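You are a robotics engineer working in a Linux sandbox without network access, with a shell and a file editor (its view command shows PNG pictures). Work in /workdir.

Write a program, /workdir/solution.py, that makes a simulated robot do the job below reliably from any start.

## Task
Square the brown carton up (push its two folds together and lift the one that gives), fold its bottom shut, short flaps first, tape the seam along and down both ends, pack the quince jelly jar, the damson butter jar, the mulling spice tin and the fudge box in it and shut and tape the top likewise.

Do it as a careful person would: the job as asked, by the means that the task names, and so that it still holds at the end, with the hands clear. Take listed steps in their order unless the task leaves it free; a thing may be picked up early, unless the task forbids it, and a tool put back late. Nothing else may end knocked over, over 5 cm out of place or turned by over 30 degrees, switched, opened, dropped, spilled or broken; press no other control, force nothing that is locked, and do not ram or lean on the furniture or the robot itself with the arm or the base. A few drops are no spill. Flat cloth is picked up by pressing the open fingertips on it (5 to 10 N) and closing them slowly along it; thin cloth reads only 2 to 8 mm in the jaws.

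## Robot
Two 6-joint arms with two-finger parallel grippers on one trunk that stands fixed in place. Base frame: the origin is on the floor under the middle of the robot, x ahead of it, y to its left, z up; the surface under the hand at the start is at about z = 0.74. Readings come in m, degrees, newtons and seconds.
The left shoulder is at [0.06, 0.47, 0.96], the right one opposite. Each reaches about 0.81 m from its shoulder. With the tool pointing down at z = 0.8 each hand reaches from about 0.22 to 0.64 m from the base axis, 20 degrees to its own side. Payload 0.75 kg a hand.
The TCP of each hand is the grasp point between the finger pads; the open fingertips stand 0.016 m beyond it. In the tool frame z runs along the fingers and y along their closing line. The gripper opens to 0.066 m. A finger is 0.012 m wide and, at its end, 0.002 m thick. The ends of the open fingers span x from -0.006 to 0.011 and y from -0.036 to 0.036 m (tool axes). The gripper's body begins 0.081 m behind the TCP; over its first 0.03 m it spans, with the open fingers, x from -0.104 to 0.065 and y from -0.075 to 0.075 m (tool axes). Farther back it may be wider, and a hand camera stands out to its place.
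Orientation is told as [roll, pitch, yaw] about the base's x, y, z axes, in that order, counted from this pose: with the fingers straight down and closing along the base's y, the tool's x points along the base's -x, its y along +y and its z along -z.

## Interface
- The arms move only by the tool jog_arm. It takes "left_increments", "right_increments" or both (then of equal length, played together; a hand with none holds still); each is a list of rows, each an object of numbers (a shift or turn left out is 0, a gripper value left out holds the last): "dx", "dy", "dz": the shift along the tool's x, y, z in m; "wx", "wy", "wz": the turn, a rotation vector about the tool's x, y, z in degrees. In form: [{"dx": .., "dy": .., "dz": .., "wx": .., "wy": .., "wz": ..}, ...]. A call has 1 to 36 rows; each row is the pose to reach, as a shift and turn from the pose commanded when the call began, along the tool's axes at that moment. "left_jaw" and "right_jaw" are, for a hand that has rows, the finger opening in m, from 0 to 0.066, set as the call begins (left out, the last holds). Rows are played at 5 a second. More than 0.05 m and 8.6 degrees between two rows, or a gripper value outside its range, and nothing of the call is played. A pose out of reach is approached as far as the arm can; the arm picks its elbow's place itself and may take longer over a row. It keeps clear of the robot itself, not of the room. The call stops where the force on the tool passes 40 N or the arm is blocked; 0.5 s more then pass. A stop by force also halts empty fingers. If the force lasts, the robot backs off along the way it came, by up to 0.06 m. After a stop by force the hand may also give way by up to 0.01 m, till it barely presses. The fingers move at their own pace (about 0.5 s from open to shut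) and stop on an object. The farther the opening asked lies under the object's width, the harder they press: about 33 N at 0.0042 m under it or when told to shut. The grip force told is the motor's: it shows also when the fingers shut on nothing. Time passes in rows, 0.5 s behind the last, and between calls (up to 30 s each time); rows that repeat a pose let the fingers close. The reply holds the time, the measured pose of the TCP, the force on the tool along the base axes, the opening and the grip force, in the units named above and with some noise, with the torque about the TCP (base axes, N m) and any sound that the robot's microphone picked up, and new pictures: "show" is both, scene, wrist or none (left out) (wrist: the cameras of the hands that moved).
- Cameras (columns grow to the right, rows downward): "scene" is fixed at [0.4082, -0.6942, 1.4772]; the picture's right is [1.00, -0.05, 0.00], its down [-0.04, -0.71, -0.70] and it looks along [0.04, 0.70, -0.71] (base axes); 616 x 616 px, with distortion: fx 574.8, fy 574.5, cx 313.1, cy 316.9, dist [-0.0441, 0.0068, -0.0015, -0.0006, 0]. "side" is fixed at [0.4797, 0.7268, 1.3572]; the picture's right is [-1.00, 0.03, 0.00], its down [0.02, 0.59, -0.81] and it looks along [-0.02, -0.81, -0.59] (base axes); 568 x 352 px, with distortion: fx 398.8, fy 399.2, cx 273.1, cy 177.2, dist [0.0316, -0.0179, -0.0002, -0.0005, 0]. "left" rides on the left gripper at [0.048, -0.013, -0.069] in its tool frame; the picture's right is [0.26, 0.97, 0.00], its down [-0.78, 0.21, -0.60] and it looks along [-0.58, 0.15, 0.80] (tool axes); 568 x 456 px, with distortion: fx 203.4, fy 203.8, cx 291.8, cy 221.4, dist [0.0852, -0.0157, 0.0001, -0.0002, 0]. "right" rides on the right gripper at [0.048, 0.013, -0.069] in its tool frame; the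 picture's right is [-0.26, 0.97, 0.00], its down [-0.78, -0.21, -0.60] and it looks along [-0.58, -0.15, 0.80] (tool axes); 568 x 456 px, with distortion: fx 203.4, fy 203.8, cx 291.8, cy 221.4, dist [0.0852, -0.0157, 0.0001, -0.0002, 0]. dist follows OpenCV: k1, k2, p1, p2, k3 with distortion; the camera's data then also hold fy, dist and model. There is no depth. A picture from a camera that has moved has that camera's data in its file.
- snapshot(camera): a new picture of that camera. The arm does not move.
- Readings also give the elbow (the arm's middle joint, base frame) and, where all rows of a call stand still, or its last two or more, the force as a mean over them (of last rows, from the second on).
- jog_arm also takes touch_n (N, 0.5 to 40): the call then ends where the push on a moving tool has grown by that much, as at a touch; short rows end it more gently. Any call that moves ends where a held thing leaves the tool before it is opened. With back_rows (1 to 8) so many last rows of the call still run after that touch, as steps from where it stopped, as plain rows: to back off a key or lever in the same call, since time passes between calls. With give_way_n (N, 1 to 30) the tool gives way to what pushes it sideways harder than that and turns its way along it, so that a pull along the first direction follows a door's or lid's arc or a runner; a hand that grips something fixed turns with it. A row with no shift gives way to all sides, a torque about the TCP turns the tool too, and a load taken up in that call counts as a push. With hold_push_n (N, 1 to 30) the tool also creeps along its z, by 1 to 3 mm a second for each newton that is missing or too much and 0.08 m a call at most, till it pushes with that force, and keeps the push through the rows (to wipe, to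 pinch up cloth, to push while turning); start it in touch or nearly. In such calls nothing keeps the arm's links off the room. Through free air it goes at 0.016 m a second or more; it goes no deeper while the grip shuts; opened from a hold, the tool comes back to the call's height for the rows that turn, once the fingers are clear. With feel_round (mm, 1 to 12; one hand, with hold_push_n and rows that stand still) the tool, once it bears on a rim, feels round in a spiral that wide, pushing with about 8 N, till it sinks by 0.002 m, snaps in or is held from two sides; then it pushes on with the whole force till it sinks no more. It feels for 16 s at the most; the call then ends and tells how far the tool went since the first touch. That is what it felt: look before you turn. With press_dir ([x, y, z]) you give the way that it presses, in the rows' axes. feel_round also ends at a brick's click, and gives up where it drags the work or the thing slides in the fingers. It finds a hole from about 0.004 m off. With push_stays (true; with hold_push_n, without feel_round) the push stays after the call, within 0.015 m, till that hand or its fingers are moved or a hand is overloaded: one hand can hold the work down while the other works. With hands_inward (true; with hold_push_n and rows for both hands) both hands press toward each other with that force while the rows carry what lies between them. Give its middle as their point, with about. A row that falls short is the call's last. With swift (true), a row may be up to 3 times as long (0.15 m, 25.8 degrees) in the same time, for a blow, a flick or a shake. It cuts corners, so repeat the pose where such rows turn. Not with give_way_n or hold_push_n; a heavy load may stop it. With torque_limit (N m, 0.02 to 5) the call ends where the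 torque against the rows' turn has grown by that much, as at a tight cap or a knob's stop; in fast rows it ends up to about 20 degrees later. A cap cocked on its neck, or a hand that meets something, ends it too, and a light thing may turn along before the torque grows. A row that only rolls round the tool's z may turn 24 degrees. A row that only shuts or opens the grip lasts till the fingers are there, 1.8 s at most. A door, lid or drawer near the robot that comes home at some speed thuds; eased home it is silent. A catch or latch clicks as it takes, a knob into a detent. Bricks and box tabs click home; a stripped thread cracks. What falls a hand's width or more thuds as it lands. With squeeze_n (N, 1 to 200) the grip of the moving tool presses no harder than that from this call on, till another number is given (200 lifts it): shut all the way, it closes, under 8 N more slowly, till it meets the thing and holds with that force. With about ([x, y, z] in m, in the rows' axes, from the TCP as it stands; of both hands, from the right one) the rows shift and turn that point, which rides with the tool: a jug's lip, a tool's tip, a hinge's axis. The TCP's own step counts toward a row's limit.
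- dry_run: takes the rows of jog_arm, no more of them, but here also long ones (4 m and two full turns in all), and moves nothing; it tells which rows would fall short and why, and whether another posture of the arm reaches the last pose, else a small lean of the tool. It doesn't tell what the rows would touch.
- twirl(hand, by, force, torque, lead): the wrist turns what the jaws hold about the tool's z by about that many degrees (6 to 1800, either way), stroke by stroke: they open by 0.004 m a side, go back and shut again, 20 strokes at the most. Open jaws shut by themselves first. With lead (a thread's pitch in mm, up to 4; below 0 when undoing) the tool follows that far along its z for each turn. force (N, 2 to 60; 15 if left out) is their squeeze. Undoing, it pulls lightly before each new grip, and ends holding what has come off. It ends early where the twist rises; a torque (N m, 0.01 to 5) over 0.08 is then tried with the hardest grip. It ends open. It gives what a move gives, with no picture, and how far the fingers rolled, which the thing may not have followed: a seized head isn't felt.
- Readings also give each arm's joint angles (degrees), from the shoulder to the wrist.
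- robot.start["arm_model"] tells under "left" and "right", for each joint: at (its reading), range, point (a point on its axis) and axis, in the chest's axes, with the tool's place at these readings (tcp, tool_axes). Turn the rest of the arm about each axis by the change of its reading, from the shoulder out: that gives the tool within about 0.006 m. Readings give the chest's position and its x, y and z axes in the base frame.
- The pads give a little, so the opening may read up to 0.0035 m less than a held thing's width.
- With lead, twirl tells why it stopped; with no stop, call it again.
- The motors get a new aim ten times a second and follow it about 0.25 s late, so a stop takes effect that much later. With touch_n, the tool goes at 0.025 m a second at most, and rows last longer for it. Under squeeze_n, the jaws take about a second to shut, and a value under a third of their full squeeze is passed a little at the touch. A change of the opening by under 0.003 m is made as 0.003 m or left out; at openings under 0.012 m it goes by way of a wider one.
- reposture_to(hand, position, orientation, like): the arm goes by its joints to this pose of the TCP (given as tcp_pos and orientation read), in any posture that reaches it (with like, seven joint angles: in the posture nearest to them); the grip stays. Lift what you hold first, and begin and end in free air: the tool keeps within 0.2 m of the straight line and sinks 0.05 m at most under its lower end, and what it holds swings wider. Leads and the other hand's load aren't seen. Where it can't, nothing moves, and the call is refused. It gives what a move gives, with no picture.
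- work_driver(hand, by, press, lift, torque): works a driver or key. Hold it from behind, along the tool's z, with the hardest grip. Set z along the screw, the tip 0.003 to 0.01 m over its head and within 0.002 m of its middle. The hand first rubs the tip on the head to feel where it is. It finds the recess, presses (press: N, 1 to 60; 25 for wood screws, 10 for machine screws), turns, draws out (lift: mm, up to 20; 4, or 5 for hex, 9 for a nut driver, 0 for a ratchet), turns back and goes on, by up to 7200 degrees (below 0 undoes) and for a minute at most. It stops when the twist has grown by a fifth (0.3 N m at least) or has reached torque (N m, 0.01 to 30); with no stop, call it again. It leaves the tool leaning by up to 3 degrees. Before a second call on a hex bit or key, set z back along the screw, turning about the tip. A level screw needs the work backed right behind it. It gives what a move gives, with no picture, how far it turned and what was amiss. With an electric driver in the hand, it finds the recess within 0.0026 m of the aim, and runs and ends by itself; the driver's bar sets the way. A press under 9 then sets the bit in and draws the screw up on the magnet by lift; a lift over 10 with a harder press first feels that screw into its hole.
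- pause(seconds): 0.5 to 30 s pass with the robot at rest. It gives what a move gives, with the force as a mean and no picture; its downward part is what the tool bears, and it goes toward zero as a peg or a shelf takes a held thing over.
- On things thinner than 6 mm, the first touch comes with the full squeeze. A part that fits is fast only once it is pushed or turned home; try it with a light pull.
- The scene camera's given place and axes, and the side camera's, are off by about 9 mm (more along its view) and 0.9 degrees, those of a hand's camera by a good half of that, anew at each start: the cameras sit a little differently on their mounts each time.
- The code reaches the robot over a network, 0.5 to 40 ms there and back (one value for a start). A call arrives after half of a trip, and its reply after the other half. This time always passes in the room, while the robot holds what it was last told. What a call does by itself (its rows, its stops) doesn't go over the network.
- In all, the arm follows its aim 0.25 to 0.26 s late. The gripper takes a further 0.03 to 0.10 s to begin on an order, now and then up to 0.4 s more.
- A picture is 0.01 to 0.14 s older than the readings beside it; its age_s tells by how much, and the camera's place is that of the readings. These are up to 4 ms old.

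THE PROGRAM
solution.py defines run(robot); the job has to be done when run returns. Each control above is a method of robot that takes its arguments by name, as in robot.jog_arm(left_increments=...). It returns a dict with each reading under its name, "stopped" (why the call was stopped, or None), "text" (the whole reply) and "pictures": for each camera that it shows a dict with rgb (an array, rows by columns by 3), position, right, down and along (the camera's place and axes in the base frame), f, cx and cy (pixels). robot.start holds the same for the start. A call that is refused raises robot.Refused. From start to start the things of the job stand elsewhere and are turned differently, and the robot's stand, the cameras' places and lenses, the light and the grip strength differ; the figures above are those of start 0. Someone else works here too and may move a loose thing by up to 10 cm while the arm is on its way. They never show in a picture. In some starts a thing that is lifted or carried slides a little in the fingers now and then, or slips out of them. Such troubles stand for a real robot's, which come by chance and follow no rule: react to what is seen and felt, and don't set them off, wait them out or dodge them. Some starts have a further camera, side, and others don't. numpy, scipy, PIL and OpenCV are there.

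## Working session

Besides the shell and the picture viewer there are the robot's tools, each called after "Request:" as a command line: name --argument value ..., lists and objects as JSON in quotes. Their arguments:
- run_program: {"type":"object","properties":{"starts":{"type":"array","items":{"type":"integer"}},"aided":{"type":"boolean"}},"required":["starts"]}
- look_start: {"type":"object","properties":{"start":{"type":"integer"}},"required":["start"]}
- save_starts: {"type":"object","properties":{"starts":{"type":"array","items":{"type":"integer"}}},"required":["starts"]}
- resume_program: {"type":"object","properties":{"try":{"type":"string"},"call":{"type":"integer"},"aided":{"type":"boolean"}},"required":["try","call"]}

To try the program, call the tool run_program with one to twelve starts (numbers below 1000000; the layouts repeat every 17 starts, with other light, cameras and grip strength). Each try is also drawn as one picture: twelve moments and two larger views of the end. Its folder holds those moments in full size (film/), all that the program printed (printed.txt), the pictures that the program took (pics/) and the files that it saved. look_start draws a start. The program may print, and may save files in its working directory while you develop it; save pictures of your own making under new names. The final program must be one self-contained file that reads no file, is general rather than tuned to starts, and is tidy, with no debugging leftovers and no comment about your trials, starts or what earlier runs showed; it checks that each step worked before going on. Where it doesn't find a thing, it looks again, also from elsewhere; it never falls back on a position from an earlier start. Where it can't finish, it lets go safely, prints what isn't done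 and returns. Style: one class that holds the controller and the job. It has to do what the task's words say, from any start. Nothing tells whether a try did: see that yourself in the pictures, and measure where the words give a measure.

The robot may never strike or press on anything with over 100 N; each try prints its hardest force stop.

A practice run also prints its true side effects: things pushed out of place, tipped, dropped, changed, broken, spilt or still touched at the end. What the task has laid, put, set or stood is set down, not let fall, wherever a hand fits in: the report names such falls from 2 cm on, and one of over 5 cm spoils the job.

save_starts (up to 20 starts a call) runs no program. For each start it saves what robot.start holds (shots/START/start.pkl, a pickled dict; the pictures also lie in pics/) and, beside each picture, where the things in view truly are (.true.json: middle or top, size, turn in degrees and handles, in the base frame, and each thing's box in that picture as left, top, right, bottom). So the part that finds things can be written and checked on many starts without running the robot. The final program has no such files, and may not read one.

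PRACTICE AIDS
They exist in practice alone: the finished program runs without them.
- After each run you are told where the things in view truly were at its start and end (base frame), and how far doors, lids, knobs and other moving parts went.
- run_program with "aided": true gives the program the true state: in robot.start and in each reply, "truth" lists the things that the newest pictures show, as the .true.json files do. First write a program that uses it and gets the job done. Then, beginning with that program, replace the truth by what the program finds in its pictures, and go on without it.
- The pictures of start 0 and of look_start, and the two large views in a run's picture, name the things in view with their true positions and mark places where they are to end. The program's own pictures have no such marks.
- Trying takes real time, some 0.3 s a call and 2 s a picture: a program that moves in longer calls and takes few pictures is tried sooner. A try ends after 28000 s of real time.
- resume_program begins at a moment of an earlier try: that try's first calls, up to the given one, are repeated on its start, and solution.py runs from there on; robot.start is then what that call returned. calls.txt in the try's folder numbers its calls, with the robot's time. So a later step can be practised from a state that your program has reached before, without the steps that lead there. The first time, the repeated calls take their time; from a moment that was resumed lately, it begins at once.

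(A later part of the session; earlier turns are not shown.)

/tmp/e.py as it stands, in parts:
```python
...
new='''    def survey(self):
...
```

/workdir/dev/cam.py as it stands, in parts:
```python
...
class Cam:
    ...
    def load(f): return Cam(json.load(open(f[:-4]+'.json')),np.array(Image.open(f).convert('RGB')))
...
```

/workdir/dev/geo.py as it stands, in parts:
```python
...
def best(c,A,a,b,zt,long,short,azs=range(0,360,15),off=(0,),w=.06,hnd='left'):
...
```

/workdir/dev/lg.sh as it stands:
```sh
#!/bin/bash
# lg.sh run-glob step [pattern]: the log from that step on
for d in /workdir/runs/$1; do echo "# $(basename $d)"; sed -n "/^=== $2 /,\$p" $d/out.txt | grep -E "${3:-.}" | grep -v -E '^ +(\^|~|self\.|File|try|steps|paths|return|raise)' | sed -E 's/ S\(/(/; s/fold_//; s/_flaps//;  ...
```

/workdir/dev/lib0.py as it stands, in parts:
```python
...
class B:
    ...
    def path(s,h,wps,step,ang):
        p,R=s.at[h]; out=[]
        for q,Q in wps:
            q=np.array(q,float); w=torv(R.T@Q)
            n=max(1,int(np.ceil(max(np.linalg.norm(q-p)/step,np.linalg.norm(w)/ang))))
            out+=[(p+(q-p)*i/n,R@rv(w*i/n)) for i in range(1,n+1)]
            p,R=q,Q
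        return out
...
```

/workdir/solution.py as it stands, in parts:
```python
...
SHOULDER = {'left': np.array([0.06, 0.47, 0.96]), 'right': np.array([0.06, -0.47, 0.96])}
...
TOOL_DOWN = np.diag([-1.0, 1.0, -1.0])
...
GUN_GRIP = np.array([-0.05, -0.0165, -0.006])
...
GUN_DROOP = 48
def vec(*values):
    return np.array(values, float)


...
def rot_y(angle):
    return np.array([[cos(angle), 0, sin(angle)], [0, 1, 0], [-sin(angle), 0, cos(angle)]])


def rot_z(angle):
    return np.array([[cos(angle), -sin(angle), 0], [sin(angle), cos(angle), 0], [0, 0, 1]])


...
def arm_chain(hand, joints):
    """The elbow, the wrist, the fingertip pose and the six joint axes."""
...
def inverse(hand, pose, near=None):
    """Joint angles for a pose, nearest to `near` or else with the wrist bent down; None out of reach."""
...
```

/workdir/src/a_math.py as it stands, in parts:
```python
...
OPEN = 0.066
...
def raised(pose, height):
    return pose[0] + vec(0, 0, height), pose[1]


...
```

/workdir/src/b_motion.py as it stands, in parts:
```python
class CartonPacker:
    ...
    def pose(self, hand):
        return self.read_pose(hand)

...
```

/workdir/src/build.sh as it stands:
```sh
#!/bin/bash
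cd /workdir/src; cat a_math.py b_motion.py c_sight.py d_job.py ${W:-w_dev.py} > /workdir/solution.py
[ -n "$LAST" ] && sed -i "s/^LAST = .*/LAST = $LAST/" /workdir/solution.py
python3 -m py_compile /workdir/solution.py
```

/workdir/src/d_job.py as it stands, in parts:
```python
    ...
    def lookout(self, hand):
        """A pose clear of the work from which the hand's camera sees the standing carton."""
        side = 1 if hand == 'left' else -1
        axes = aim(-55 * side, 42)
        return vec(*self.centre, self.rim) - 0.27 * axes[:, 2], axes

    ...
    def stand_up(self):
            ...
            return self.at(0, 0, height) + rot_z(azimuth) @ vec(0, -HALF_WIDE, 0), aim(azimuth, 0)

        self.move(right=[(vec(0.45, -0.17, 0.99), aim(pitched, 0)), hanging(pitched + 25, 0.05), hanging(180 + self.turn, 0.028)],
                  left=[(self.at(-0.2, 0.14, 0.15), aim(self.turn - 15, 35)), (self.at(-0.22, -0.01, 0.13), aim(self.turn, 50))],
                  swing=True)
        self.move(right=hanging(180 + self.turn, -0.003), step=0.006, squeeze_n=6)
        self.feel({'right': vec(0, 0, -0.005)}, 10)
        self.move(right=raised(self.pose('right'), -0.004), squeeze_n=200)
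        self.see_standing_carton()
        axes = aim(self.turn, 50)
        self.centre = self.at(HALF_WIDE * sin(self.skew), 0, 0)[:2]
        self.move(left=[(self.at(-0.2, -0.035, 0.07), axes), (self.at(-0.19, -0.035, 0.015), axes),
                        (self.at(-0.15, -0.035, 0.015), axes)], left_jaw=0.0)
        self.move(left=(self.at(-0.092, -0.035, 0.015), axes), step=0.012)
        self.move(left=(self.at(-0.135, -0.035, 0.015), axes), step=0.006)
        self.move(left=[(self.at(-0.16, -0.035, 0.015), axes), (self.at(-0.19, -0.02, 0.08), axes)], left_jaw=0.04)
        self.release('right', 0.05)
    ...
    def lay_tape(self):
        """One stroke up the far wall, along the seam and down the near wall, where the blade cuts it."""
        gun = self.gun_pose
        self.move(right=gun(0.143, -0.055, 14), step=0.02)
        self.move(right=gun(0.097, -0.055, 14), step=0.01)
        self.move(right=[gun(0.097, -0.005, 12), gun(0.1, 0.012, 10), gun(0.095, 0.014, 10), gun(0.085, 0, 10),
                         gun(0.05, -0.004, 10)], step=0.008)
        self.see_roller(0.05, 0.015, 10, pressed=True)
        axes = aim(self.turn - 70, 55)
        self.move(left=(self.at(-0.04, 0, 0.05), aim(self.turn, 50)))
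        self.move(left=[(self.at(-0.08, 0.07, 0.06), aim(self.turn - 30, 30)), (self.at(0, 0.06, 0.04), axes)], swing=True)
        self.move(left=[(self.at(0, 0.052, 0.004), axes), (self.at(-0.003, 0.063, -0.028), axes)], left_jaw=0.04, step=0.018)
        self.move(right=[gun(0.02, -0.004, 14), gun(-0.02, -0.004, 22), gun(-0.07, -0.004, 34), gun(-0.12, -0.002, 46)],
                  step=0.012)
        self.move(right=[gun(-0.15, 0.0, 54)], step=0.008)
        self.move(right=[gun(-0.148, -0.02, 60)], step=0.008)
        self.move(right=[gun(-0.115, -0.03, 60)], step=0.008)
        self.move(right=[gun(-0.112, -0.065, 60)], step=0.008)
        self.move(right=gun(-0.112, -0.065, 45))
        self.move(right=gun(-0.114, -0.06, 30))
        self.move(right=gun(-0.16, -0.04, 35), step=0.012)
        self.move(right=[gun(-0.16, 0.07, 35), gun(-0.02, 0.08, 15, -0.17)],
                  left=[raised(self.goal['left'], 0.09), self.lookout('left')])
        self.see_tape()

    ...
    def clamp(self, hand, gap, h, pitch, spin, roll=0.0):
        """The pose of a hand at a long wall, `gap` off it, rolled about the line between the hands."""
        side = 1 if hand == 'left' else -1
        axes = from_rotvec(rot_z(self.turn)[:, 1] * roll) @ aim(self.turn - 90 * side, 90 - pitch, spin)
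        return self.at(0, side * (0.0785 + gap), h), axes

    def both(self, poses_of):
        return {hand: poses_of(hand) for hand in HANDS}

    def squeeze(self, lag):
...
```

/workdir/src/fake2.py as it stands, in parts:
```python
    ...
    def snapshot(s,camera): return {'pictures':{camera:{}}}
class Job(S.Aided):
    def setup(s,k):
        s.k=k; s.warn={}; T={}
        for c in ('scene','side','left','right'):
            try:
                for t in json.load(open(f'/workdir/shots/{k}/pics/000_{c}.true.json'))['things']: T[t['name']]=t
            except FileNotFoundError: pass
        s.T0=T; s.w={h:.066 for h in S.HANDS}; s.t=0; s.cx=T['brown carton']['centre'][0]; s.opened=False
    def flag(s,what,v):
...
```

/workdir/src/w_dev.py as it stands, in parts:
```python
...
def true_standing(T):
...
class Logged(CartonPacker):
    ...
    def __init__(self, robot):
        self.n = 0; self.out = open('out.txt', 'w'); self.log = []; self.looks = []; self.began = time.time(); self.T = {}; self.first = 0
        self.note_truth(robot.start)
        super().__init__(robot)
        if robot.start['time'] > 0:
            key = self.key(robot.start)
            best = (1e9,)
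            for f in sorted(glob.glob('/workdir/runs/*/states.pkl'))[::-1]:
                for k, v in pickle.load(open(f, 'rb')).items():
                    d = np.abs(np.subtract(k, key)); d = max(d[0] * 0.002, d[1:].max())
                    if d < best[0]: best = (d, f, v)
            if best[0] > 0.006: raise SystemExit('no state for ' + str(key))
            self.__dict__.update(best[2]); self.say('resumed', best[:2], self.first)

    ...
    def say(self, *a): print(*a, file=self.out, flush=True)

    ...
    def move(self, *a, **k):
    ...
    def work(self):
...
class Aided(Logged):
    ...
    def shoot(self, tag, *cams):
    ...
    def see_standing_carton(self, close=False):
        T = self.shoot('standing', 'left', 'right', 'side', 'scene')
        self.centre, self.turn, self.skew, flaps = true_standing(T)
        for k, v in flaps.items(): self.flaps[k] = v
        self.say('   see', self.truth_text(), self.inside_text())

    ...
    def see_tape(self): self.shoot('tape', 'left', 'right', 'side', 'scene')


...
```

```bash
cd /workdir/runs; for d in 00* 01*; do echo -n "$d:$(cat $d/printed.txt $d/out.txt 2>/dev/null | grep -c -i 'snap[^s]') "; done; echo; ls 019_start1; cat 019_start1/printed.txt 019_start1/out.txt 2>/dev/null | cut -c1-230 | head -40; sed -n '/^def run/,$p' 019_start1/solution.py | cut -c1-220 | head -40
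```

```text
002_start0:0 003_start0:0 004_start0:0 005_start0:0 006_start0:0 007_start0:0 008_start0:0 009_start0:0 010_start0:0 011_start4:0 012_start1:0 013_start1:0 014_start1:0 015_start1:0 016_start4:0 017_start1:0 018_start1:0 018_start4:0 019_start0:0 019_start1:0 019_start4:0 
calls.txt
film
film.png
log.pkl
out.txt
pics
printed.txt
solution.py
[1] post t=2.1 W=5  C[0.42, -0.14, 0.742] yaw -90.0 tilt 0 bb=0 bt=0 bw=178 fb=0 ft=0 lb=0 lt=0 lw=2 rw=2 
   l p=[0.42  0.009 0.807] e=[0 0 2] er=[ 0.1  0.1 -0.1] F=[-14  14   3] w=0.066 g=0 q=[ 47  46  69  20  50 -54]
[2] post t=5.1 W=13  C[0.42, -0.14, 0.742] yaw -90.0 tilt 0 bb=0 bt=0 bw=178 lb=0 lt=0 lw=2 rb=-0 rt=-0 rw=2 G[0.472, -0.578, 0.769] yaw 21.0 tilt 0 
   r p=[ 0.421 -0.439  0.805] e=[1 0 1] er=[-0.1  0.1  0. ] F=[3 0 6] w=0.066 g=0 q=[  -7   22  117   30   48 -118]
[3] over t=6.0 W=17  C[0.42, -0.14, 0.742] yaw -90.0 tilt 0 bb=0 bt=0 bw=178 lb=0 lt=0 lw=2 rb=-0 rt=-0 rw=2 G[0.472, -0.578, 0.769] yaw 21.0 tilt 0 
   l p=[0.421 0.004 0.777] e=[1 0 2] er=[-0.  -0.3  0. ] F=[-13  14   4] w=0.0401 g=0 q=[ 47  50  68  20  46 -55]
   r p=[ 0.422 -0.435  0.776] e=[ 2 -1  1] er=[ 0.1 -0.5 -0.1] F=[ 5 -1  6] w=0.0401 g=0 q=[  -6   26  118   33   43 -122]
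[4] feel t=6.7 W=19  C[0.42, -0.14, 0.742] yaw -90.0 tilt 0 bb=0 bt=0 bw=178 lb=0 lt=0 lw=2 rb=-0 rt=-0 rw=2 G[0.472, -0.578, 0.769] yaw 21.0 tilt 0 
   l p=[0.422 0.004 0.769] e=[2 0 2] er=[-0.  -0.4  0. ] F=[-11  13   5] w=0.0401 g=0 q=[ 47  51  68  20  46 -55]
   r p=[ 0.421 -0.434  0.768] e=[1 0 0] er=[ 0.  -0.2  0. ] F=[ 0 -1  4] w=0.0401 g=0 q=[  -6   27  118   34   42 -123]
[5] feel t=7.4 W=21  C[0.42, -0.14, 0.742] yaw -90.0 tilt 0 bb=0 bt=0 bw=178 lb=0 lt=0 lw=2 rb=-0 rt=-0 rw=2 G[0.472, -0.578, 0.769] yaw 21.0 tilt 0 
   l p=[0.421 0.004 0.763] e=[1 0 2] er=[-0.  -0.3  0. ] F=[-13  14   6] w=0.0401 g=0 q=[ 47  52  68  21  45 -56]
   r p=[ 0.42  -0.434  0.762] e=[0 0 1] er=[ 0.  -0.1  0.1] F=[ 0 -1  5] w=0.0401 g=0 q=[  -6   28  118   34   42 -124]
[6] feel t=8.2 W=23  C[0.42, -0.14, 0.742] yaw -90.0 tilt 0 bb=0 bt=0 bw=178 lb=0 lt=0 lw=2 rb=-0 rt=-0 rw=2 G[0.472, -0.578, 0.769] yaw 21.0 tilt 0 
   l p=[0.422 0.003 0.76 ] e=[ 2 -1  6] er=[-0.2 -0.5 -0. ] F=[-15  17  10] w=0.0396 g=0 q=[ 47  52  68  21  45 -56]
   r p=[ 0.421 -0.434  0.76 ] e=[1 0 7] er=[ 0.2 -0.2 -0.1] F=[-10  -1  20] w=0.0408 g=2 q=[  -6   29  118   35   41 -124]
felt {'left': np.float64(0.7452), 'right': np.float64(0.7456)}
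[7]  t=9.5 W=26  C[0.42, -0.14, 0.742] yaw -90.0 tilt 0 bb=0 bt=0 bw=178 ft=0 lb=0 lt=0 lw=2 rb=-0 rt=-0 rw=2 
   l p=[ 0.422 -0.023  0.76 ] e=[2 1 1] er=[-0.1 -0.1  0.1] F=[-16  18   6] w=0.0398 g=0 q=[ 49  56  60  19  48 -51]
   r p=[ 0.421 -0.41   0.762] e=[ 1 -1 -1] er=[-0.3 -0.1 -0.1] F=[12 -2 -7] w=0.0401 g=0 q=[  -2   28  118   35   40 -121]
[8] c=0.006 t=10.2 W=29  C[0.419, -0.138, 0.742] yaw -90.0 tilt 0 bb=0 bt=0 bw=178 ft=0 lb=0 lt=0 lw=2 rb=-0 rt=-0 rw=2 
   r p=[ 0.421 -0.406  0.762] e=[ 1 -3 -1] er=[-0.4  0.1 -0.6] F=[ 7 -4 -7] w=0.0401 g=0 q=[  -2   28  118   35   40 -119]
[9] c=0.012 t=10.9 W=34  C[0.419, -0.137, 0.742] yaw -90.0 tilt 0 bb=0 bt=0 bw=178 ft=0 lb=0 lt=0 lw=2 rb=-0 rt=-0 rw=2 
   r p=[ 0.422 -0.405  0.762] e=[ 2 -8 -1] er=[-0.7 -0.1 -1. ] F=[ 9 -8 -8] w=0.0401 g=0 q=[  -1   28  118   35   39 -119]
[10] c=0.018 t=11.6 W=38  C[0.419, -0.135, 0.742] yaw -91.0 tilt 0 bt=0 bw=178 fb=0 ft=0 lb=0 lt=0 lw=2 rb=-0 rt=-0 rw=2 
   r p=[ 0.423 -0.404  0.762] e=[  3 -13  -1] er=[-0.8 -0.2 -1.6] F=[  9 -13  -6] w=0.0401 g=0 q=[  -1   28  118   35   39 -118]
[11] a=9 t=12.8 W=44  C[0.418, -0.135, 0.743] yaw -91.0 tilt 1 bt=0 bw=173 fb=0 ft=0 lb=0 lt=0 lw=7 rb=-0 rt=-0 rw=7 
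   r p=[ 0.421 -0.401  0.78 ] e=[  1 -12  -3] er=[-0.8  0.5 -1.5] F=[  4 -12  -8] w=0.0401 g=0 q=[  -1   25  118   33   42 -115]
[12] 45 t=16.1 W=61  C[0.419, -0.136, 0.743] yaw -91.0 tilt 1 bb=0 bt=0 bw=138 ft=0 lb=0 lt=0 lw=42 rb=-0 rt=-0 rw=42 
   r p=[ 0.421 -0.366  0.862] e=[ 1 -5 -1] er=[-0.7  0.  -0.4] F=[-2 -5 -9] w=0.0401 g=0 q=[   5   14  115   27   52 -102]
[13] 90 t=19.0 W=77  C[0.418, -0.139, 0.746] yaw -91.0 tilt 2 bb=0 bt=0 bw=88 ft=0 lb=0 lt=0 lw=92 rb=-0 rt=-0 rw=92 
   l p=[ 0.425 -0.01   0.757] e=[ 5  5 -1] er=[ 0.2 -0.1  0.7] F=[2 2 3] w=0.0401 g=0 q=[  42   52   82   80   35 -113]
   r p=[ 0.422 -0.258  0.91 ] e=[ 2 -2  3] er=[-0.3 -0.3 -0.2] F=[-10  -7   4] w=0.0401 g=0 q=[ 21  12 106  25  55 -82]
[14] release t=20.7 W=84  C[0.418, -0.146, 0.742] yaw -89.0 tilt 0 bb=0 bw=148 fb=0 ft=0 lb=0 lt=0 lw=32 rb=-0 rt=-0 rw=32 
   r p=[ 0.42  -0.386  0.907] e=[0 0 0] er=[-0.2  0.2  0.2] F=[13  0 -4] w=0.0401 g=0 q=[   2    9  112   25   61 -101]
[15] regrip t=24.9 W=94  C[0.418, -0.146, 0.742] yaw -89.0 tilt 0 bb=0 bt=0 bw=148 ft=0 lb=0 lt=0 lw=32 rb=-0 rt=-0 rw=32 
   r p=[ 0.419 -0.372  0.831] e=[ 1 -1  1] er=[-0.4 -0.   0.1] F=[ 3 -2  4] w=0.03 g=0 q=[ -9  26 118  58  63 -49]
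[16] 84 t=28.1 W=109  C[0.422, -0.141, 0.742] yaw -89.0 tilt 0 bb=0 bt=0 bw=94 ft=0 lb=0 lt=0 lw=86 rb=-0 rt=-0 rw=86 
   r p=[ 0.422 -0.266  0.901] e=[ 5 -1 13] er=[ 0.3 -1.7 -0.3] F=[-10  -5   4] w=0.0305 g=1 q=[ 10  15 116  59  56 -29]
[17] left away t=30.4 W=119  C[0.423, -0.063, 0.742] yaw -90.0 tilt 0 bb=0 bt=0 bw=145 fb=0 ft=0 lb=0 rb=-0 rt=-0 rw=35 
def run(robot):
    b=B(robot,globals().get('PREV'))
    try: main(b)
    finally: b.done()
```

```bash
cd /workdir/src; cat > /tmp/t.py <<'E'
import sys,pickle; sys.path[:0]=['/workdir','/workdir/dev']
from solution import *
np.set_printoptions(precision=2,suppress=True,linewidth=200)
def torque(hand,q,com_tool):
    el,wr,(tip,R),ax=arm_chain(hand,q); c=tip+R@com_tool
    piv=[SHOULDER[hand],SHOULDER[hand],el,wr,wr,wr]
    return np.array([a@np.cross(c-p,[0,0,-9.81]) for a,p in zip(ax,piv)])
G=rot_y(-GUN_DROOP)@TOOL_DOWN@rot_z(180); com=G.T@(vec(.03,0,0)-GUN_GRIP)-vec(0,0,.016); print(com)
for run,ns in (('047',(133,135,140,145,146,157,158,163,164,170)),('045',(133,135,140,145,146,161,167))):
  L=pickle.load(open(f'/workdir/runs/{run}_start16/log.pkl','rb'))
  for e in L:
    if e['n'] in ns and 'goal' in e:
        q=np.delete(np.array(e['L']['right_joint angles']),2); g=inverse('right',e['goal']['right'],q)
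        print(run,e['n'],'dq',q-g,'tau/kg',torque('right',q,com))
E
python3 /tmp/t.py
```

```text
[ 0.06 -0.02  0.04]
047 133 dq [-0.02  1.74 -1.02 -0.2   0.68 -0.02] tau/kg [ 0.    4.89  3.36 -0.26  0.47  0.  ]
047 135 dq [-0.03  0.42  0.19 -0.4   0.68  0.36] tau/kg [ 0.    5.88  4.07 -0.32  1.3   0.23]
047 140 dq [ 0.02  1.61 -0.57 -0.39  1.03  0.32] tau/kg [ 0.    5.91  4.37 -0.54  1.38  0.24]
047 145 dq [-0.    0.93  0.96 -0.24 -0.14  0.3 ] tau/kg [ 0.    5.88  4.39 -0.52  1.41  0.25]
047 146 dq [-0.    0.94  0.57 -0.27 -0.02  0.3 ] tau/kg [ 0.    5.86  4.45 -0.53  1.22  0.25]
047 157 dq [-0.04  0.1   0.01  1.52 -0.3   0.34] tau/kg [ 0.    3.91  2.98  2.18 -0.7   0.53]
047 158 dq [ 0.04  0.28 -0.01  1.24 -0.42  0.76] tau/kg [ 0.    3.87  2.65  2.14 -1.1   0.55]
047 163 dq [-0.34 -0.03  0.23  1.41 -0.27  0.03] tau/kg [0.   4.17 3.7  1.73 0.02 0.42]
047 164 dq [-0.03  0.46  0.19 -0.38  0.33  0.41] tau/kg [ 0.    3.56  4.37 -0.44  1.47  0.26]
047 170 dq [-0.12  0.62 -0.32  0.1   0.3  -0.42] tau/kg [ 0.    4.88  3.42 -0.28  0.5   0.  ]
045 133 dq [ 0.08  1.64 -0.72 -0.3   0.38 -0.02] tau/kg [ 0.    4.89  3.36 -0.25  0.47  0.  ]
045 135 dq [-0.05  0.16  0.75 -0.09  0.15  0.31] tau/kg [ 0.    5.81  4.14 -0.36  1.29  0.23]
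045 140 dq [ 0.13  1.46 -0.13 -0.57  0.72  0.48] tau/kg [ 0.    5.9   4.34 -0.44  1.39  0.25]
045 145 dq [ 0.28  1.15  0.42 -0.48  0.19  0.25] tau/kg [ 0.    5.88  4.37 -0.46  1.42  0.26]
045 146 dq [ 0.18  0.89  0.51 -0.06  0.07  0.01] tau/kg [ 0.    5.86  4.45 -0.49  1.25  0.26]
045 161 dq [ 0.41  0.41  0.2  -0.87  0.16  0.85] tau/kg [ 0.    3.57  4.35 -0.32  1.47  0.27]
045 167 dq [-0.02  0.22  0.28 -0.    0.1  -0.22] tau/kg [ 0.    4.86  3.42 -0.27  0.5   0.  ]
```

```bash
cd /workdir/src; cat > x_flip.py <<'E'


class Exp(Aided):
    def steps(self):
        s = super().steps(); return s[:4] + [('exp', self.exp)]

    def exp(self):
        self.move(left=raised(self.pose('left'), 0.08))
        for pitch, spin, jaw, lag, h in ((45, 180, OPEN, .022, -.06), (25, 0, OPEN, .022, -.06), (25, 0, 0.0, .022, -.05)):
            self.say('--', pitch, spin, jaw)
            self.move(**self.both(lambda hand: self.clamp(hand, 0.09, 0.06, 45, spin)), left_jaw=jaw, right_jaw=jaw, swing=True)
            self.shoot('x', 'scene'); self.centre, self.turn = true_standing(self.T)[:2]
            self.move(**self.both(lambda hand: [self.clamp(hand, 0.04, h, pitch, spin), self.clamp(hand, 0.008, h, pitch, spin)]))
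            gap = self.squeeze(lag)
            self.move(**self.both(lambda hand: self.clamp(hand, gap, h + .04, pitch, spin)), step=0.02)
            for _ in range(3): self.move(**self.both(lambda hand: self.goal[hand]))
            self.shoot('x', 'scene', 'side', 'left')
            self.move(**self.both(lambda hand: self.clamp(hand, gap, h + .005, pitch, spin)), step=0.02)
            self.move(**self.both(lambda hand: self.clamp(hand, 0.05, h + .02, pitch, spin)))


def run(robot):
    Exp(robot).work()
E
python3 - <<'E'
s=open('/workdir/src/w_dev.py').read()
s=s.replace("self.__dict__.update(best[2]);","self.__dict__.update(best[2]);")
open('/workdir/src/w_dev.py','w').write(s)
E
W="w_dev.py x_flip.py" LAST=4 bash build.sh
```

```text
(no output)
```

Request:
resume_program --try "043_start16" --call 123 --aided true

```text
start 16: the program ran to its end; ended at 127 s after 2 calls; force stops 0; side effects: none; picture: runs/048_start16/film.png
truly, at the start (base frame, m): brown carton middle [0.37, -0.19, 0.742], turned -90.0 degrees; quince jelly jar middle [0.45, 0.175, 0.784], turned -84.0 degrees; brown carton inside top [0.325, -0.19, 0.818], turned -90.0 degrees; damson butter jar middle [0.45, 0.085, 0.784], turned -84.0 degrees; mulling spice tin middle [0.35, 0.175, 0.773], turned -98.0 degrees; fudge box middle [0.35, 0.085, 0.766], turned -87.0 degrees; preserves board middle [0.4, 0.13, 0.744], turned -90.0 degrees; brown carton left bottom flap middle [0.285, -0.155, 0.748], turned to 0.0 degrees (shut 90.0, open 0.0); brown carton left wall middle [0.37, -0.155, 0.748], turned to 2.0 degrees (shut 90.0, open 0.0); brown carton front bottom flap middle [0.281, -0.19, 0.742], turned to 0.0 degrees (shut 90.0, open 0.0); brown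 carton left top flap middle [0.455, -0.155, 0.748], turned to 0.0 degrees (shut 90.0, open 0.0); brown carton back bottom flap middle [0.281, -0.34, 0.751], turned to 0.0 degrees (shut 90.0, open 0.0); brown carton back wall middle [0.37, -0.34, 0.751], turned to 178.0 degrees (shut 90.0, open 0.0); brown carton front top flap middle [0.459, -0.19, 0.742], turned to 0.0 degrees (shut 90.0, open 0.0); brown carton right bottom flap middle [0.285, -0.375, 0.744], turned to -0.0 degrees (shut 90.0, open 0.0); brown carton right wall middle [0.37, -0.375, 0.744], turned to 2.0 degrees (shut 90.0, open 0.0)
truly, at the end (base frame, m): brown carton middle [0.398, -0.194, 0.866], turned -20.0 degrees; quince jelly jar middle [0.45, 0.175, 0.784], turned -84.0 degrees; brown carton inside top [0.424, -0.122, 0.911], turned -20.0 degrees; damson butter jar middle [0.45, 0.085, 0.784], turned -84.0 degrees; mulling spice tin middle [0.35, 0.175, 0.773], turned -98.0 degrees; fudge box middle [0.35, 0.085, 0.766], turned -87.0 degrees; brown carton front bottom flap middle [0.408, -0.166, 0.94], turned to 52.5 degrees (shut 90.0, open 0.0); brown carton back bottom flap middle [0.444, -0.079, 0.942], turned to 49.8 degrees (shut 90.0, open 0.0); brown carton left bottom flap middle [0.356, -0.098, 0.914], turned to 88.2 degrees (shut 90.0, open 0.0); brown carton right bottom flap middle [0.495, -0.147, 0.915], turned to 88.0 degrees (shut 90.0, open 0.0); brown carton back wall middle [0.454, -0.051, 0.866], turned to 91.5 degrees (shut 90.0, open 0.0); brown carton left wall middle [0.321, -0.084, 0.866], turned to 88.5 degrees (shut 90.0, open 0.0); brown carton right wall middle [0.531, -0.161, 0.866], turned to 88.5 degrees (shut 90.0, open 0.0); brown carton left top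 flap middle [0.321, -0.084, 0.782], turned to -0.0 degrees (shut 90.0, open 0.0); brown carton front top flap middle [0.398, -0.193, 0.778], turned to 2.0 degrees (shut 90.0, open 0.0); brown carton back top flap middle [0.453, -0.052, 0.778], turned to 1.6 degrees (shut 90.0, open 0.0)
truly, parts that move: brown carton left bottom flap turns from 90 (shut) to 0 (open) degrees: 0 at the start, 0 to 90 on the way, 88.2 at the end; brown carton left wall turns from 90 (shut) to 0 (open) degrees: 2 at the start, 2 to 88.5 on the way, 88.5 at the end; brown carton front bottom flap turns from 90 (shut) to 0 (open) degrees: 0 at the start, 0 to 86 on the way, 52.5 at the end; brown carton left top flap turns from 90 (shut) to 0 (open) degrees: 0 at the start, 0 to 0 on the way, -0 at the end; brown carton back bottom flap turns from 90 (shut) to 0 (open) degrees: 0 at the start, 0 to 90.3 on the way, 49.8 at the end; brown carton back wall turns from 90 (shut) to 0 (open) degrees: 178 at the start, 91.5 to 178 on the way, 91.5 at the end; brown carton front top flap turns from 90 (shut) to 0 (open) degrees: 0 at the start, 0 to 4.6 on the way, 2 at the end; brown carton right bottom flap turns from 90 (shut) to 0 (open) degrees: -0 at the start, -0 to 90 on the way, 88 at the end
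```

```bash
cd /workdir; ls runs | tail -1; W=170 dev/lg.sh "048*" 4 | grep -v '^ see' | sed -E 's/F[0-9]+ L[0-9]+ N[0-9]+ R[0-9]+//; s/w=[0-9]+//g'
```

```text
048_start16
# 048_start16
=== 4 exp call=123 W=0
[124] exp:1020(426,-122,866) A-20 t90 sk1  |l e=[-2 -1 -6] F=[0 -2 -7] 
-- 45 180 0.066
[124] exp:1023(426,-122,866) A-20 t90 sk1  |l e=[-2 -1 -6] F=[0 -2 -7]  |r e=[2 0 -1] F=[3 1 -5] 
=== FAILED : self.clamp(hand, 0.09, 0.06, 45, spin)), left_jaw=jaw, right_jaw=jaw, swing=True)
 planned = {hand: self.commands(hand, path) for hand, path in paths.items()}
 following = self.reach(hand, pose, joints)
RuntimeError: a place is out of the left arm's reach
```

```bash
cd /workdir/src; sed -i 's/^class Job(S.Aided):/class Job(getattr(S,"Exp",S.Aided)):/' fake2.py; python3 - <<'E'
s=open('x_flip.py').read()
s=s.replace("""        self.move(left=raised(self.pose('left'), 0.08))
""","""        self.move(left=raised(self.pose('left'), 0.08))
        self.move(left=self.lookout('left'), swing=True)
        if 'Fake' in str(self.robot): self.centre, self.turn = vec(.426, -.122), -20
""").replace("self.clamp(hand, 0.09, 0.06, 45, spin)","self.clamp(hand, 0.05, 0.04, 45, spin)").replace("self.shoot('x', 'scene'); self.centre, self.turn = true_standing(self.T)[:2]","self.see_standing_carton()").replace("self.shoot('x', 'scene', 'side', 'left')","self.see_tape()").replace("(25, 0, OPEN, .022, -.06), (25, 0, 0.0, .022, -.05)","(25, 180, OPEN, .022, -.04), (25, 180, 0.0, .022, -.04)")
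open('x_flip.py','w').write(s)
E
W="w_dev.py x_flip.py" LAST=4 bash build.sh; python3 fake2.py 16 | grep -v '^[23] '
```

```text
16 ok 151; 
4 exp 1027 left damson jar : 16:11
4 exp 1027 right fast joint : 16:-17
4 exp 1032 left damson jar : 16:4
```

Request:
resume_program --try "043_start16" --call 123 --aided true

```text
start 16: the program ran to its end; ended at 167 s after 61 calls; force stops 0; side effects: none; picture: runs/049_start16/film.png
truly, at the start (base frame, m): brown carton middle [0.37, -0.19, 0.742], turned -90.0 degrees; quince jelly jar middle [0.45, 0.175, 0.784], turned -84.0 degrees; brown carton inside top [0.325, -0.19, 0.818], turned -90.0 degrees; damson butter jar middle [0.45, 0.085, 0.784], turned -84.0 degrees; mulling spice tin middle [0.35, 0.175, 0.773], turned -98.0 degrees; fudge box middle [0.35, 0.085, 0.766], turned -87.0 degrees; preserves board middle [0.4, 0.13, 0.744], turned -90.0 degrees; brown carton left bottom flap middle [0.285, -0.155, 0.748], turned to 0.0 degrees (shut 90.0, open 0.0); brown carton left wall middle [0.37, -0.155, 0.748], turned to 2.0 degrees (shut 90.0, open 0.0); brown carton front bottom flap middle [0.281, -0.19, 0.742], turned to 0.0 degrees (shut 90.0, open 0.0); brown carton left top flap middle [0.455, -0.155, 0.748], turned to 0.0 degrees (shut 90.0, open 0.0); brown carton back bottom flap middle [0.281, -0.34, 0.751], turned to 0.0 degrees (shut 90.0, open 0.0); brown carton back wall middle [0.37, -0.34, 0.751], turned to 178.0 degrees (shut 90.0, open 0.0); brown carton front top flap middle [0.459, -0.19, 0.742], turned to 0.0 degrees (shut 90.0, open 0.0); brown carton right bottom flap middle [0.285, -0.375, 0.744], turned to -0.0 degrees (shut 90.0, open 0.0); brown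 carton right wall middle [0.37, -0.375, 0.744], turned to 2.0 degrees (shut 90.0, open 0.0)
truly, at the end (base frame, m): brown carton middle [0.412, -0.173, 0.866], turned -23.0 degrees; quince jelly jar middle [0.45, 0.175, 0.784], turned -84.0 degrees; brown carton inside top [0.441, -0.102, 0.911], turned -23.0 degrees; damson butter jar middle [0.45, 0.085, 0.784], turned -84.0 degrees; mulling spice tin middle [0.35, 0.175, 0.773], turned -98.0 degrees; fudge box middle [0.35, 0.085, 0.766], turned -87.0 degrees; brown carton back wall middle [0.474, -0.033, 0.866], turned to 91.5 degrees (shut 90.0, open 0.0); brown carton back bottom flap middle [0.463, -0.059, 0.942], turned to 48.9 degrees (shut 90.0, open 0.0); brown carton front bottom flap middle [0.423, -0.145, 0.941], turned to 51.9 degrees (shut 90.0, open 0.0); brown carton back top flap middle [0.474, -0.032, 0.778], turned to -1.0 degrees (shut 90.0, open 0.0); brown carton front top flap middle [0.412, -0.172, 0.778], turned to 1.4 degrees (shut 90.0, open 0.0); brown carton left bottom flap middle [0.374, -0.075, 0.914], turned to 88.1 degrees (shut 90.0, open 0.0); brown carton right bottom flap middle [0.511, -0.131, 0.915], turned to 88.0 degrees (shut 90.0, open 0.0); brown carton left wall middle [0.34, -0.06, 0.866], turned to 88.5 degrees (shut 90.0, open 0.0); brown carton right wall middle [0.546, -0.146, 0.866], turned to 88.5 degrees (shut 90.0, open 0.0); preserves board middle [0.4, 0.13, 0.744], turned -90.0 degrees
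truly, parts that move: brown carton left bottom flap turns from 90 (shut) to 0 (open) degrees: 0 at the start, 0 to 90 on the way, 88.1 at the end; brown carton left wall turns from 90 (shut) to 0 (open) degrees: 2 at the start, 2 to 88.8 on the way, 88.5 at the end; brown carton front bottom flap turns from 90 (shut) to 0 (open) degrees: 0 at the start, 0 to 86 on the way, 51.9 at the end; brown carton left top flap turns from 90 (shut) to 0 (open) degrees: 0 at the start, 0 to 0 on the way, -0 at the end; brown carton back bottom flap turns from 90 (shut) to 0 (open) degrees: 0 at the start, 0 to 90.3 on the way, 48.9 at the end; brown carton back wall turns from 90 (shut) to 0 (open) degrees: 178 at the start, 91.2 to 178 on the way, 91.5 at the end; brown carton front top flap turns from 90 (shut) to 0 (open) degrees: 0 at the start, 0 to 4.6 on the way, 1.4 at the end; brown carton right bottom flap turns from 90 (shut) to 0 (open) degrees: -0 at the start, -0 to 90 on the way, 88 at the end
```

```bash
cd /workdir; ls runs | tail -1; W=170 dev/lg.sh "049*" 4 | grep -v '^ see' | sed -E 's/F[0-9]+ L[0-9]+ N[0-9]+ R[0-9]+//; s/w=[0-9]+//g'
```

```text
049_start16
# 049_start16
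=== 4 exp call=123 W=0
[124] exp:1020(426,-122,866) A-20 t90 sk1  |l e=[-2 -1 -5] F=[2 -8 -5] 
[125] exp:1021(426,-122,866) A-20 t90 sk1  |l e=[1 -2 -4] F=[7 -13 6] 
-- 45 180 0.066
[126] exp:1025(426,-122,866) A-20 t90 sk1  |l e=[2 0 0] F=[-22 15 -4]  |r e=[1 0 0] F=[2 -1 5] 
[131] exp:1027(426,-121,866) A-20 t90 sk1  |l e=[4 -2 1] F=[-13 11 2]  |r e=[4 -1 0] F=[-9 -6 3] 
[132] squeeze:666(427,-119,866) A-20 t90 sk1  |l e=[7 4 0] F=[0 4 4]  |r e=[4 -4 -1] F=[-11 -10 3] 
[133] squeeze:666(428,-117,866) A-20 t90 sk1  |l e=[10 10 -3] F=[-16 23 2]  |r e=[3 -7 -3] F=[-12 -13 4] 
[134] squeeze:666(428,-115,866) A-20 t90 sk1  |l e=[16 16 -4] F=[-16 26 2]  |r e=[2 -9 -4] F=[-14 -18 4] 
[135] exp:1029(428,-114,866) A-20 t90 sk1  |l e=[15 16 -9] F=[4 8 -7]  |r e=[2 -8 -7] F=[-4 -11 -8] 
[136] exp:1030(428,-114,866) A-20 t90 sk1  |l e=[15 16 -8] F=[6 8 -7]  |r e=[3 -8 -6] F=[-5 -10 -8] 
[137] exp:1030(428,-114,866) A-20 t90 sk1  |l e=[15 16 -7] F=[3 9 -7]  |r e=[3 -8 -5] F=[-3 -10 -8] 
[138] exp:1030(428,-114,866) A-20 t90 sk1  |l e=[16 17 -7] F=[4 8 -7]  |r e=[3 -8 -5] F=[-2 -10 -8] 
[143] exp:1032(428,-112,866) A-19 t90 sk1  |l e=[19 17 -3] F=[7 8 5]  |r e=[4 -7 -3] F=[-1 -10 6] 
[144] exp:1033(428,-116,866) A-19 t90 sk1  |l e=[-2 0 -5] F=[20 -15 -4]  |r e=[2 0 -2] F=[10 5 -7] 
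-- 25 180 0.066
[145] exp:1025(428,-116,866) A-19 t90 sk1  |l e=[1 0 0] F=[-2 1 -6]  |r e=[0 -1 0] F=[1 1 -8] 
[150] exp:1027(428,-116,866) A-19 t90 sk1  |l e=[0 1 1] F=[-16 12 4]  |r e=[1 -1 2] F=[-7 -3 4] 
[151] squeeze:666(429,-114,866) A-19 t90 sk1  |l e=[1 0 1] F=[-15 13 4]  |r e=[1 -1 1] F=[-9 -5 5] 
[152] squeeze:666(430,-112,866) A-19 t90 sk1  |l e=[7 4 0] F=[-13 17 3]  |r e=[1 -5 -1] F=[-11 -12 4] 
[153] squeeze:666(430,-110,866) A-19 t90 sk1  |l e=[14 11 -2] F=[-14 22 4]  |r e=[2 -8 -3] F=[-14 -17 5] 
[154] squeeze:666(432,-106,866) A-19 t89 sk1  |l e=[20 17 -2] F=[-12 27 5]  |r e=[3 -10 -5] F=[-14 -21 5] 
[155] exp:1029(432,-104,867) A-19 t87 sk1  |l e=[19 19 -8] F=[8 11 -6]  |r e=[2 -8 -8] F=[-5 -15 -10] 
[156] exp:1030(432,-103,867) A-19 t87 sk1  |l e=[19 19 -7] F=[9 9 -7]  |r e=[2 -8 -7] F=[-4 -13 -12] 
[157] exp:1030(432,-103,868) A-19 t87 sk1  |l e=[19 19 -7] F=[10 10 -7]  |r e=[2 -8 -7] F=[-3 -14 -12] 
[158] exp:1030(432,-103,868) A-19 t87 sk1  |l e=[19 19 -7] F=[10 10 -6]  |r e=[2 -8 -7] F=[-4 -15 -10] 
[163] exp:1032(434,-105,866) A-19 t89 sk1  |l e=[21 20 -2] F=[8 12 5]  |r e=[3 -7 -2] F=[-1 -12 5] 
[164] exp:1033(433,-110,866) A-18 t90 sk2  |l e=[3 1 -7] F=[19 -11 -7]  |r e=[1 1 -2] F=[10 3 -8] 
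-- 25 180 0.0
[165] exp:1025(433,-110,866) A-18 t90 sk2  |l e=[1 1 -4] F=[2 -1 -7]  |r e=[2 -1 -2] F=[0 0 -8] 
[170] exp:1027(433,-110,866) A-18 t90 sk2  |l e=[0 1 0] F=[-16 11 4]  |r e=[2 -2 2] F=[-9 -5 5] 
[171] squeeze:666(434,-107,866) A-18 t90 sk2  |l e=[1 1 2] F=[-15 11 4]  |r e=[2 -1 2] F=[-8 -5 5] 
[172] squeeze:666(434,-105,866) A-19 t90 sk1  |l e=[6 5 0] F=[-15 17 4]  |r e=[3 -4 0] F=[-11 -10 5] 
[173] squeeze:666(436,-102,866) A-20 t90 sk2  |l e=[13 11 -1] F=[-14 20 4]  |r e=[3 -7 -2] F=[-12 -14 5] 
[174] squeeze:666(440,-101,866) A-23 t89 sk1  |l e=[20 16 -1] F=[-12 23 4]  |r e=[2 -9 -5] F=[-14 -18 5] 
[175] exp:1029(442,-98,868) A-23 t90 sk1  |l e=[17 14 -2] F=[13 2 -6]  |r e=[2 -5 -6] F=[-4 -9 -10] 
[176] exp:1030(442,-99,869) A-23 t91 sk1  |l e=[16 14 -2] F=[14 2 -6]  |r e=[2 -5 -5] F=[-3 -10 -10] 
[177] exp:1030(442,-99,870) A-23 t91 sk1  |l e=[16 14 -2] F=[14 2 -6]  |r e=[2 -5 -4] F=[-2 -10 -9] 
[178] exp:1030(442,-99,870) A-23 t91 sk1  |l e=[16 14 -2] F=[13 2 -6]  |r e=[2 -5 -4] F=[-2 -10 -10] 
[183] exp:1032(444,-99,866) A-23 t90 sk1  |l e=[21 14 30] F=[3 13 17]  |r e=[2 -5 -1] F=[-1 -8 5] 
[184] exp:1033(443,-103,866) A-23 t90 sk1  |l e=[-2 1 -3] F=[18 -12 -6]  |r e=[2 -1 -2] F=[10 3 -8] 
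=== END 167.5
```

```bash
cd /workdir; W=150 dev/lg.sh "042_start16" 2 | sed -n 2,14p; W=130 dev/lg.sh "042_start2" 1 centre_carton | head -12; cd runs/049_start16; ls pics | grep png | tr '\n' ' '
```

```text
=== 2 stand it bottom up call=60 W=224
[61] stand_up:427 C(403,-260,742) y-89 t0 th80 |r e=[-2 1 -2] F=[2 10 2] w=66
[66] stand_up:429 C(403,-260,742) y-89 t0 th80 |r e=[-3 1 0] F=[0 2 6] w=66
[67] stand_up:430 C(411,-260,742) y-89 t0 th80 |r e=[1 1 0] F=[-2 -6 8] w=66
[68] stand_up:431 C(401,-254,754) y-87 t5 th80 |r e=[2 1 0] F=[-3 -5 6] w=3
[69] stand_up:434 C(401,-260,828) y-88 t5 th80 |r e=[2 -2 -1] F=[0 -1 -11] w=3
[70] stand_up:442(384,-115,902) A-23 t91 sk12 F0 L1 N0 R0 |l e=[1 1 1] F=[2 5 0] w=0 |r e=[0 -2 -4] F=[21 25 5] w=3
[71] stand_up:445(383,-113,871) A-23 t90 sk12 F0 L1 N0 R0 |r e=[-1 0 -1] F=[17 21 1] w=3
[72] stand_up:446(384,-112,868) A-23 t89 sk12 F0 L1 N0 R0 |r e=[-1 1 3] F=[-1 -1 -4] w=3
[73] stand_up:446(384,-112,866) A-23 t90 sk12 F0 L1 N0 R0 |r e=[-1 2 4] F=[12 14 3] w=3
[74] stand_up:446(384,-111,867) A-23 t90 sk12 F0 L1 N0 R0 |r e=[0 3 9] F=[4 6 4] w=3
[75] stand_up:447(385,-110,866) A-22 t90 sk13 F0 L1 N0 R0 |r e=[1 2 4] F=[18 19 4] w=3
 see(385,-110,866) A-22 t90 sk13 F0 L1 N0 R0 
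# 042_start2
[13] centre_carton:330 C(470,-190,742) y-90 t0 th2 |r e=[1 -2 2] F=[-13 -6 1] w=66
[14] centre_carton:331 C(470,-190,742) y-90 t0 th2 |r e=[0 0 2] F=[3 0 4] w=66
[15] centre_carton:332 C(470,-190,742) y-90 t0 th2 |r e=[-1 0 1] F=[0 -2 5] w=66
[16] centre_carton:332 C(470,-190,742) y-90 t0 th2 |r e=[-1 1 0] F=[-2 0 5] w=66
[17] centre_carton:332 C(470,-190,742) y-90 t0 th2 |r e=[-1 1 2] F=[-3 -3 7] w=66
[18] centre_carton:332 C(471,-189,742) y-90 t0 th2 |r e=[0 1 5] F=[-4 -3 10] w=66
[19] centre_carton:332 C(472,-189,742) y-90 t0 th2 |r e=[1 2 9] F=[-6 -3 15] w=65
[20] centre_carton:333 C(435,-161,742) y-95 t0 th2 |r e=[13 0 13] F=[15 2 7] w=65
[21] centre_carton:335 C(431,-162,742) y-95 t0 th2 |r e=[-1 0 0] F=[1 2 -8] w=66
146_scene.png 151_left.png 152_right.png 153_side.png 154_scene.png 164_left.png 165_right.png 166_side.png 167_scene.png 171_left.png 172_right.png 173_side.png 174_scene.png 185_left.png 186_right.png 187_side.png 188_scene.png 192_left.png 193_right.png 194_side.png 195_scene.png 205_left.png 206_right.png 207_side.png 208_scene.png 
```

```bash
cd /workdir/runs/049_start16; python3 - <<'E'
from PIL import Image
fs=[('166_side',(150,30,400,230)),('187_side',(150,30,400,230)),('207_side',(150,30,400,230)),('164_left',(34,0,534,400)),('165_right',(34,0,534,400)),('186_right',(34,0,534,400))]
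M=Image.new('RGB',(1380,736))
for i,(f,b) in enumerate(fs): M.paste(Image.open(f'pics/{f}.png').convert('RGB').crop(b).resize((460,368),Image.LANCZOS),(i%3*460,i//3*368))
M.save('/tmp/m.png')
E
```

```text
(no output)
```

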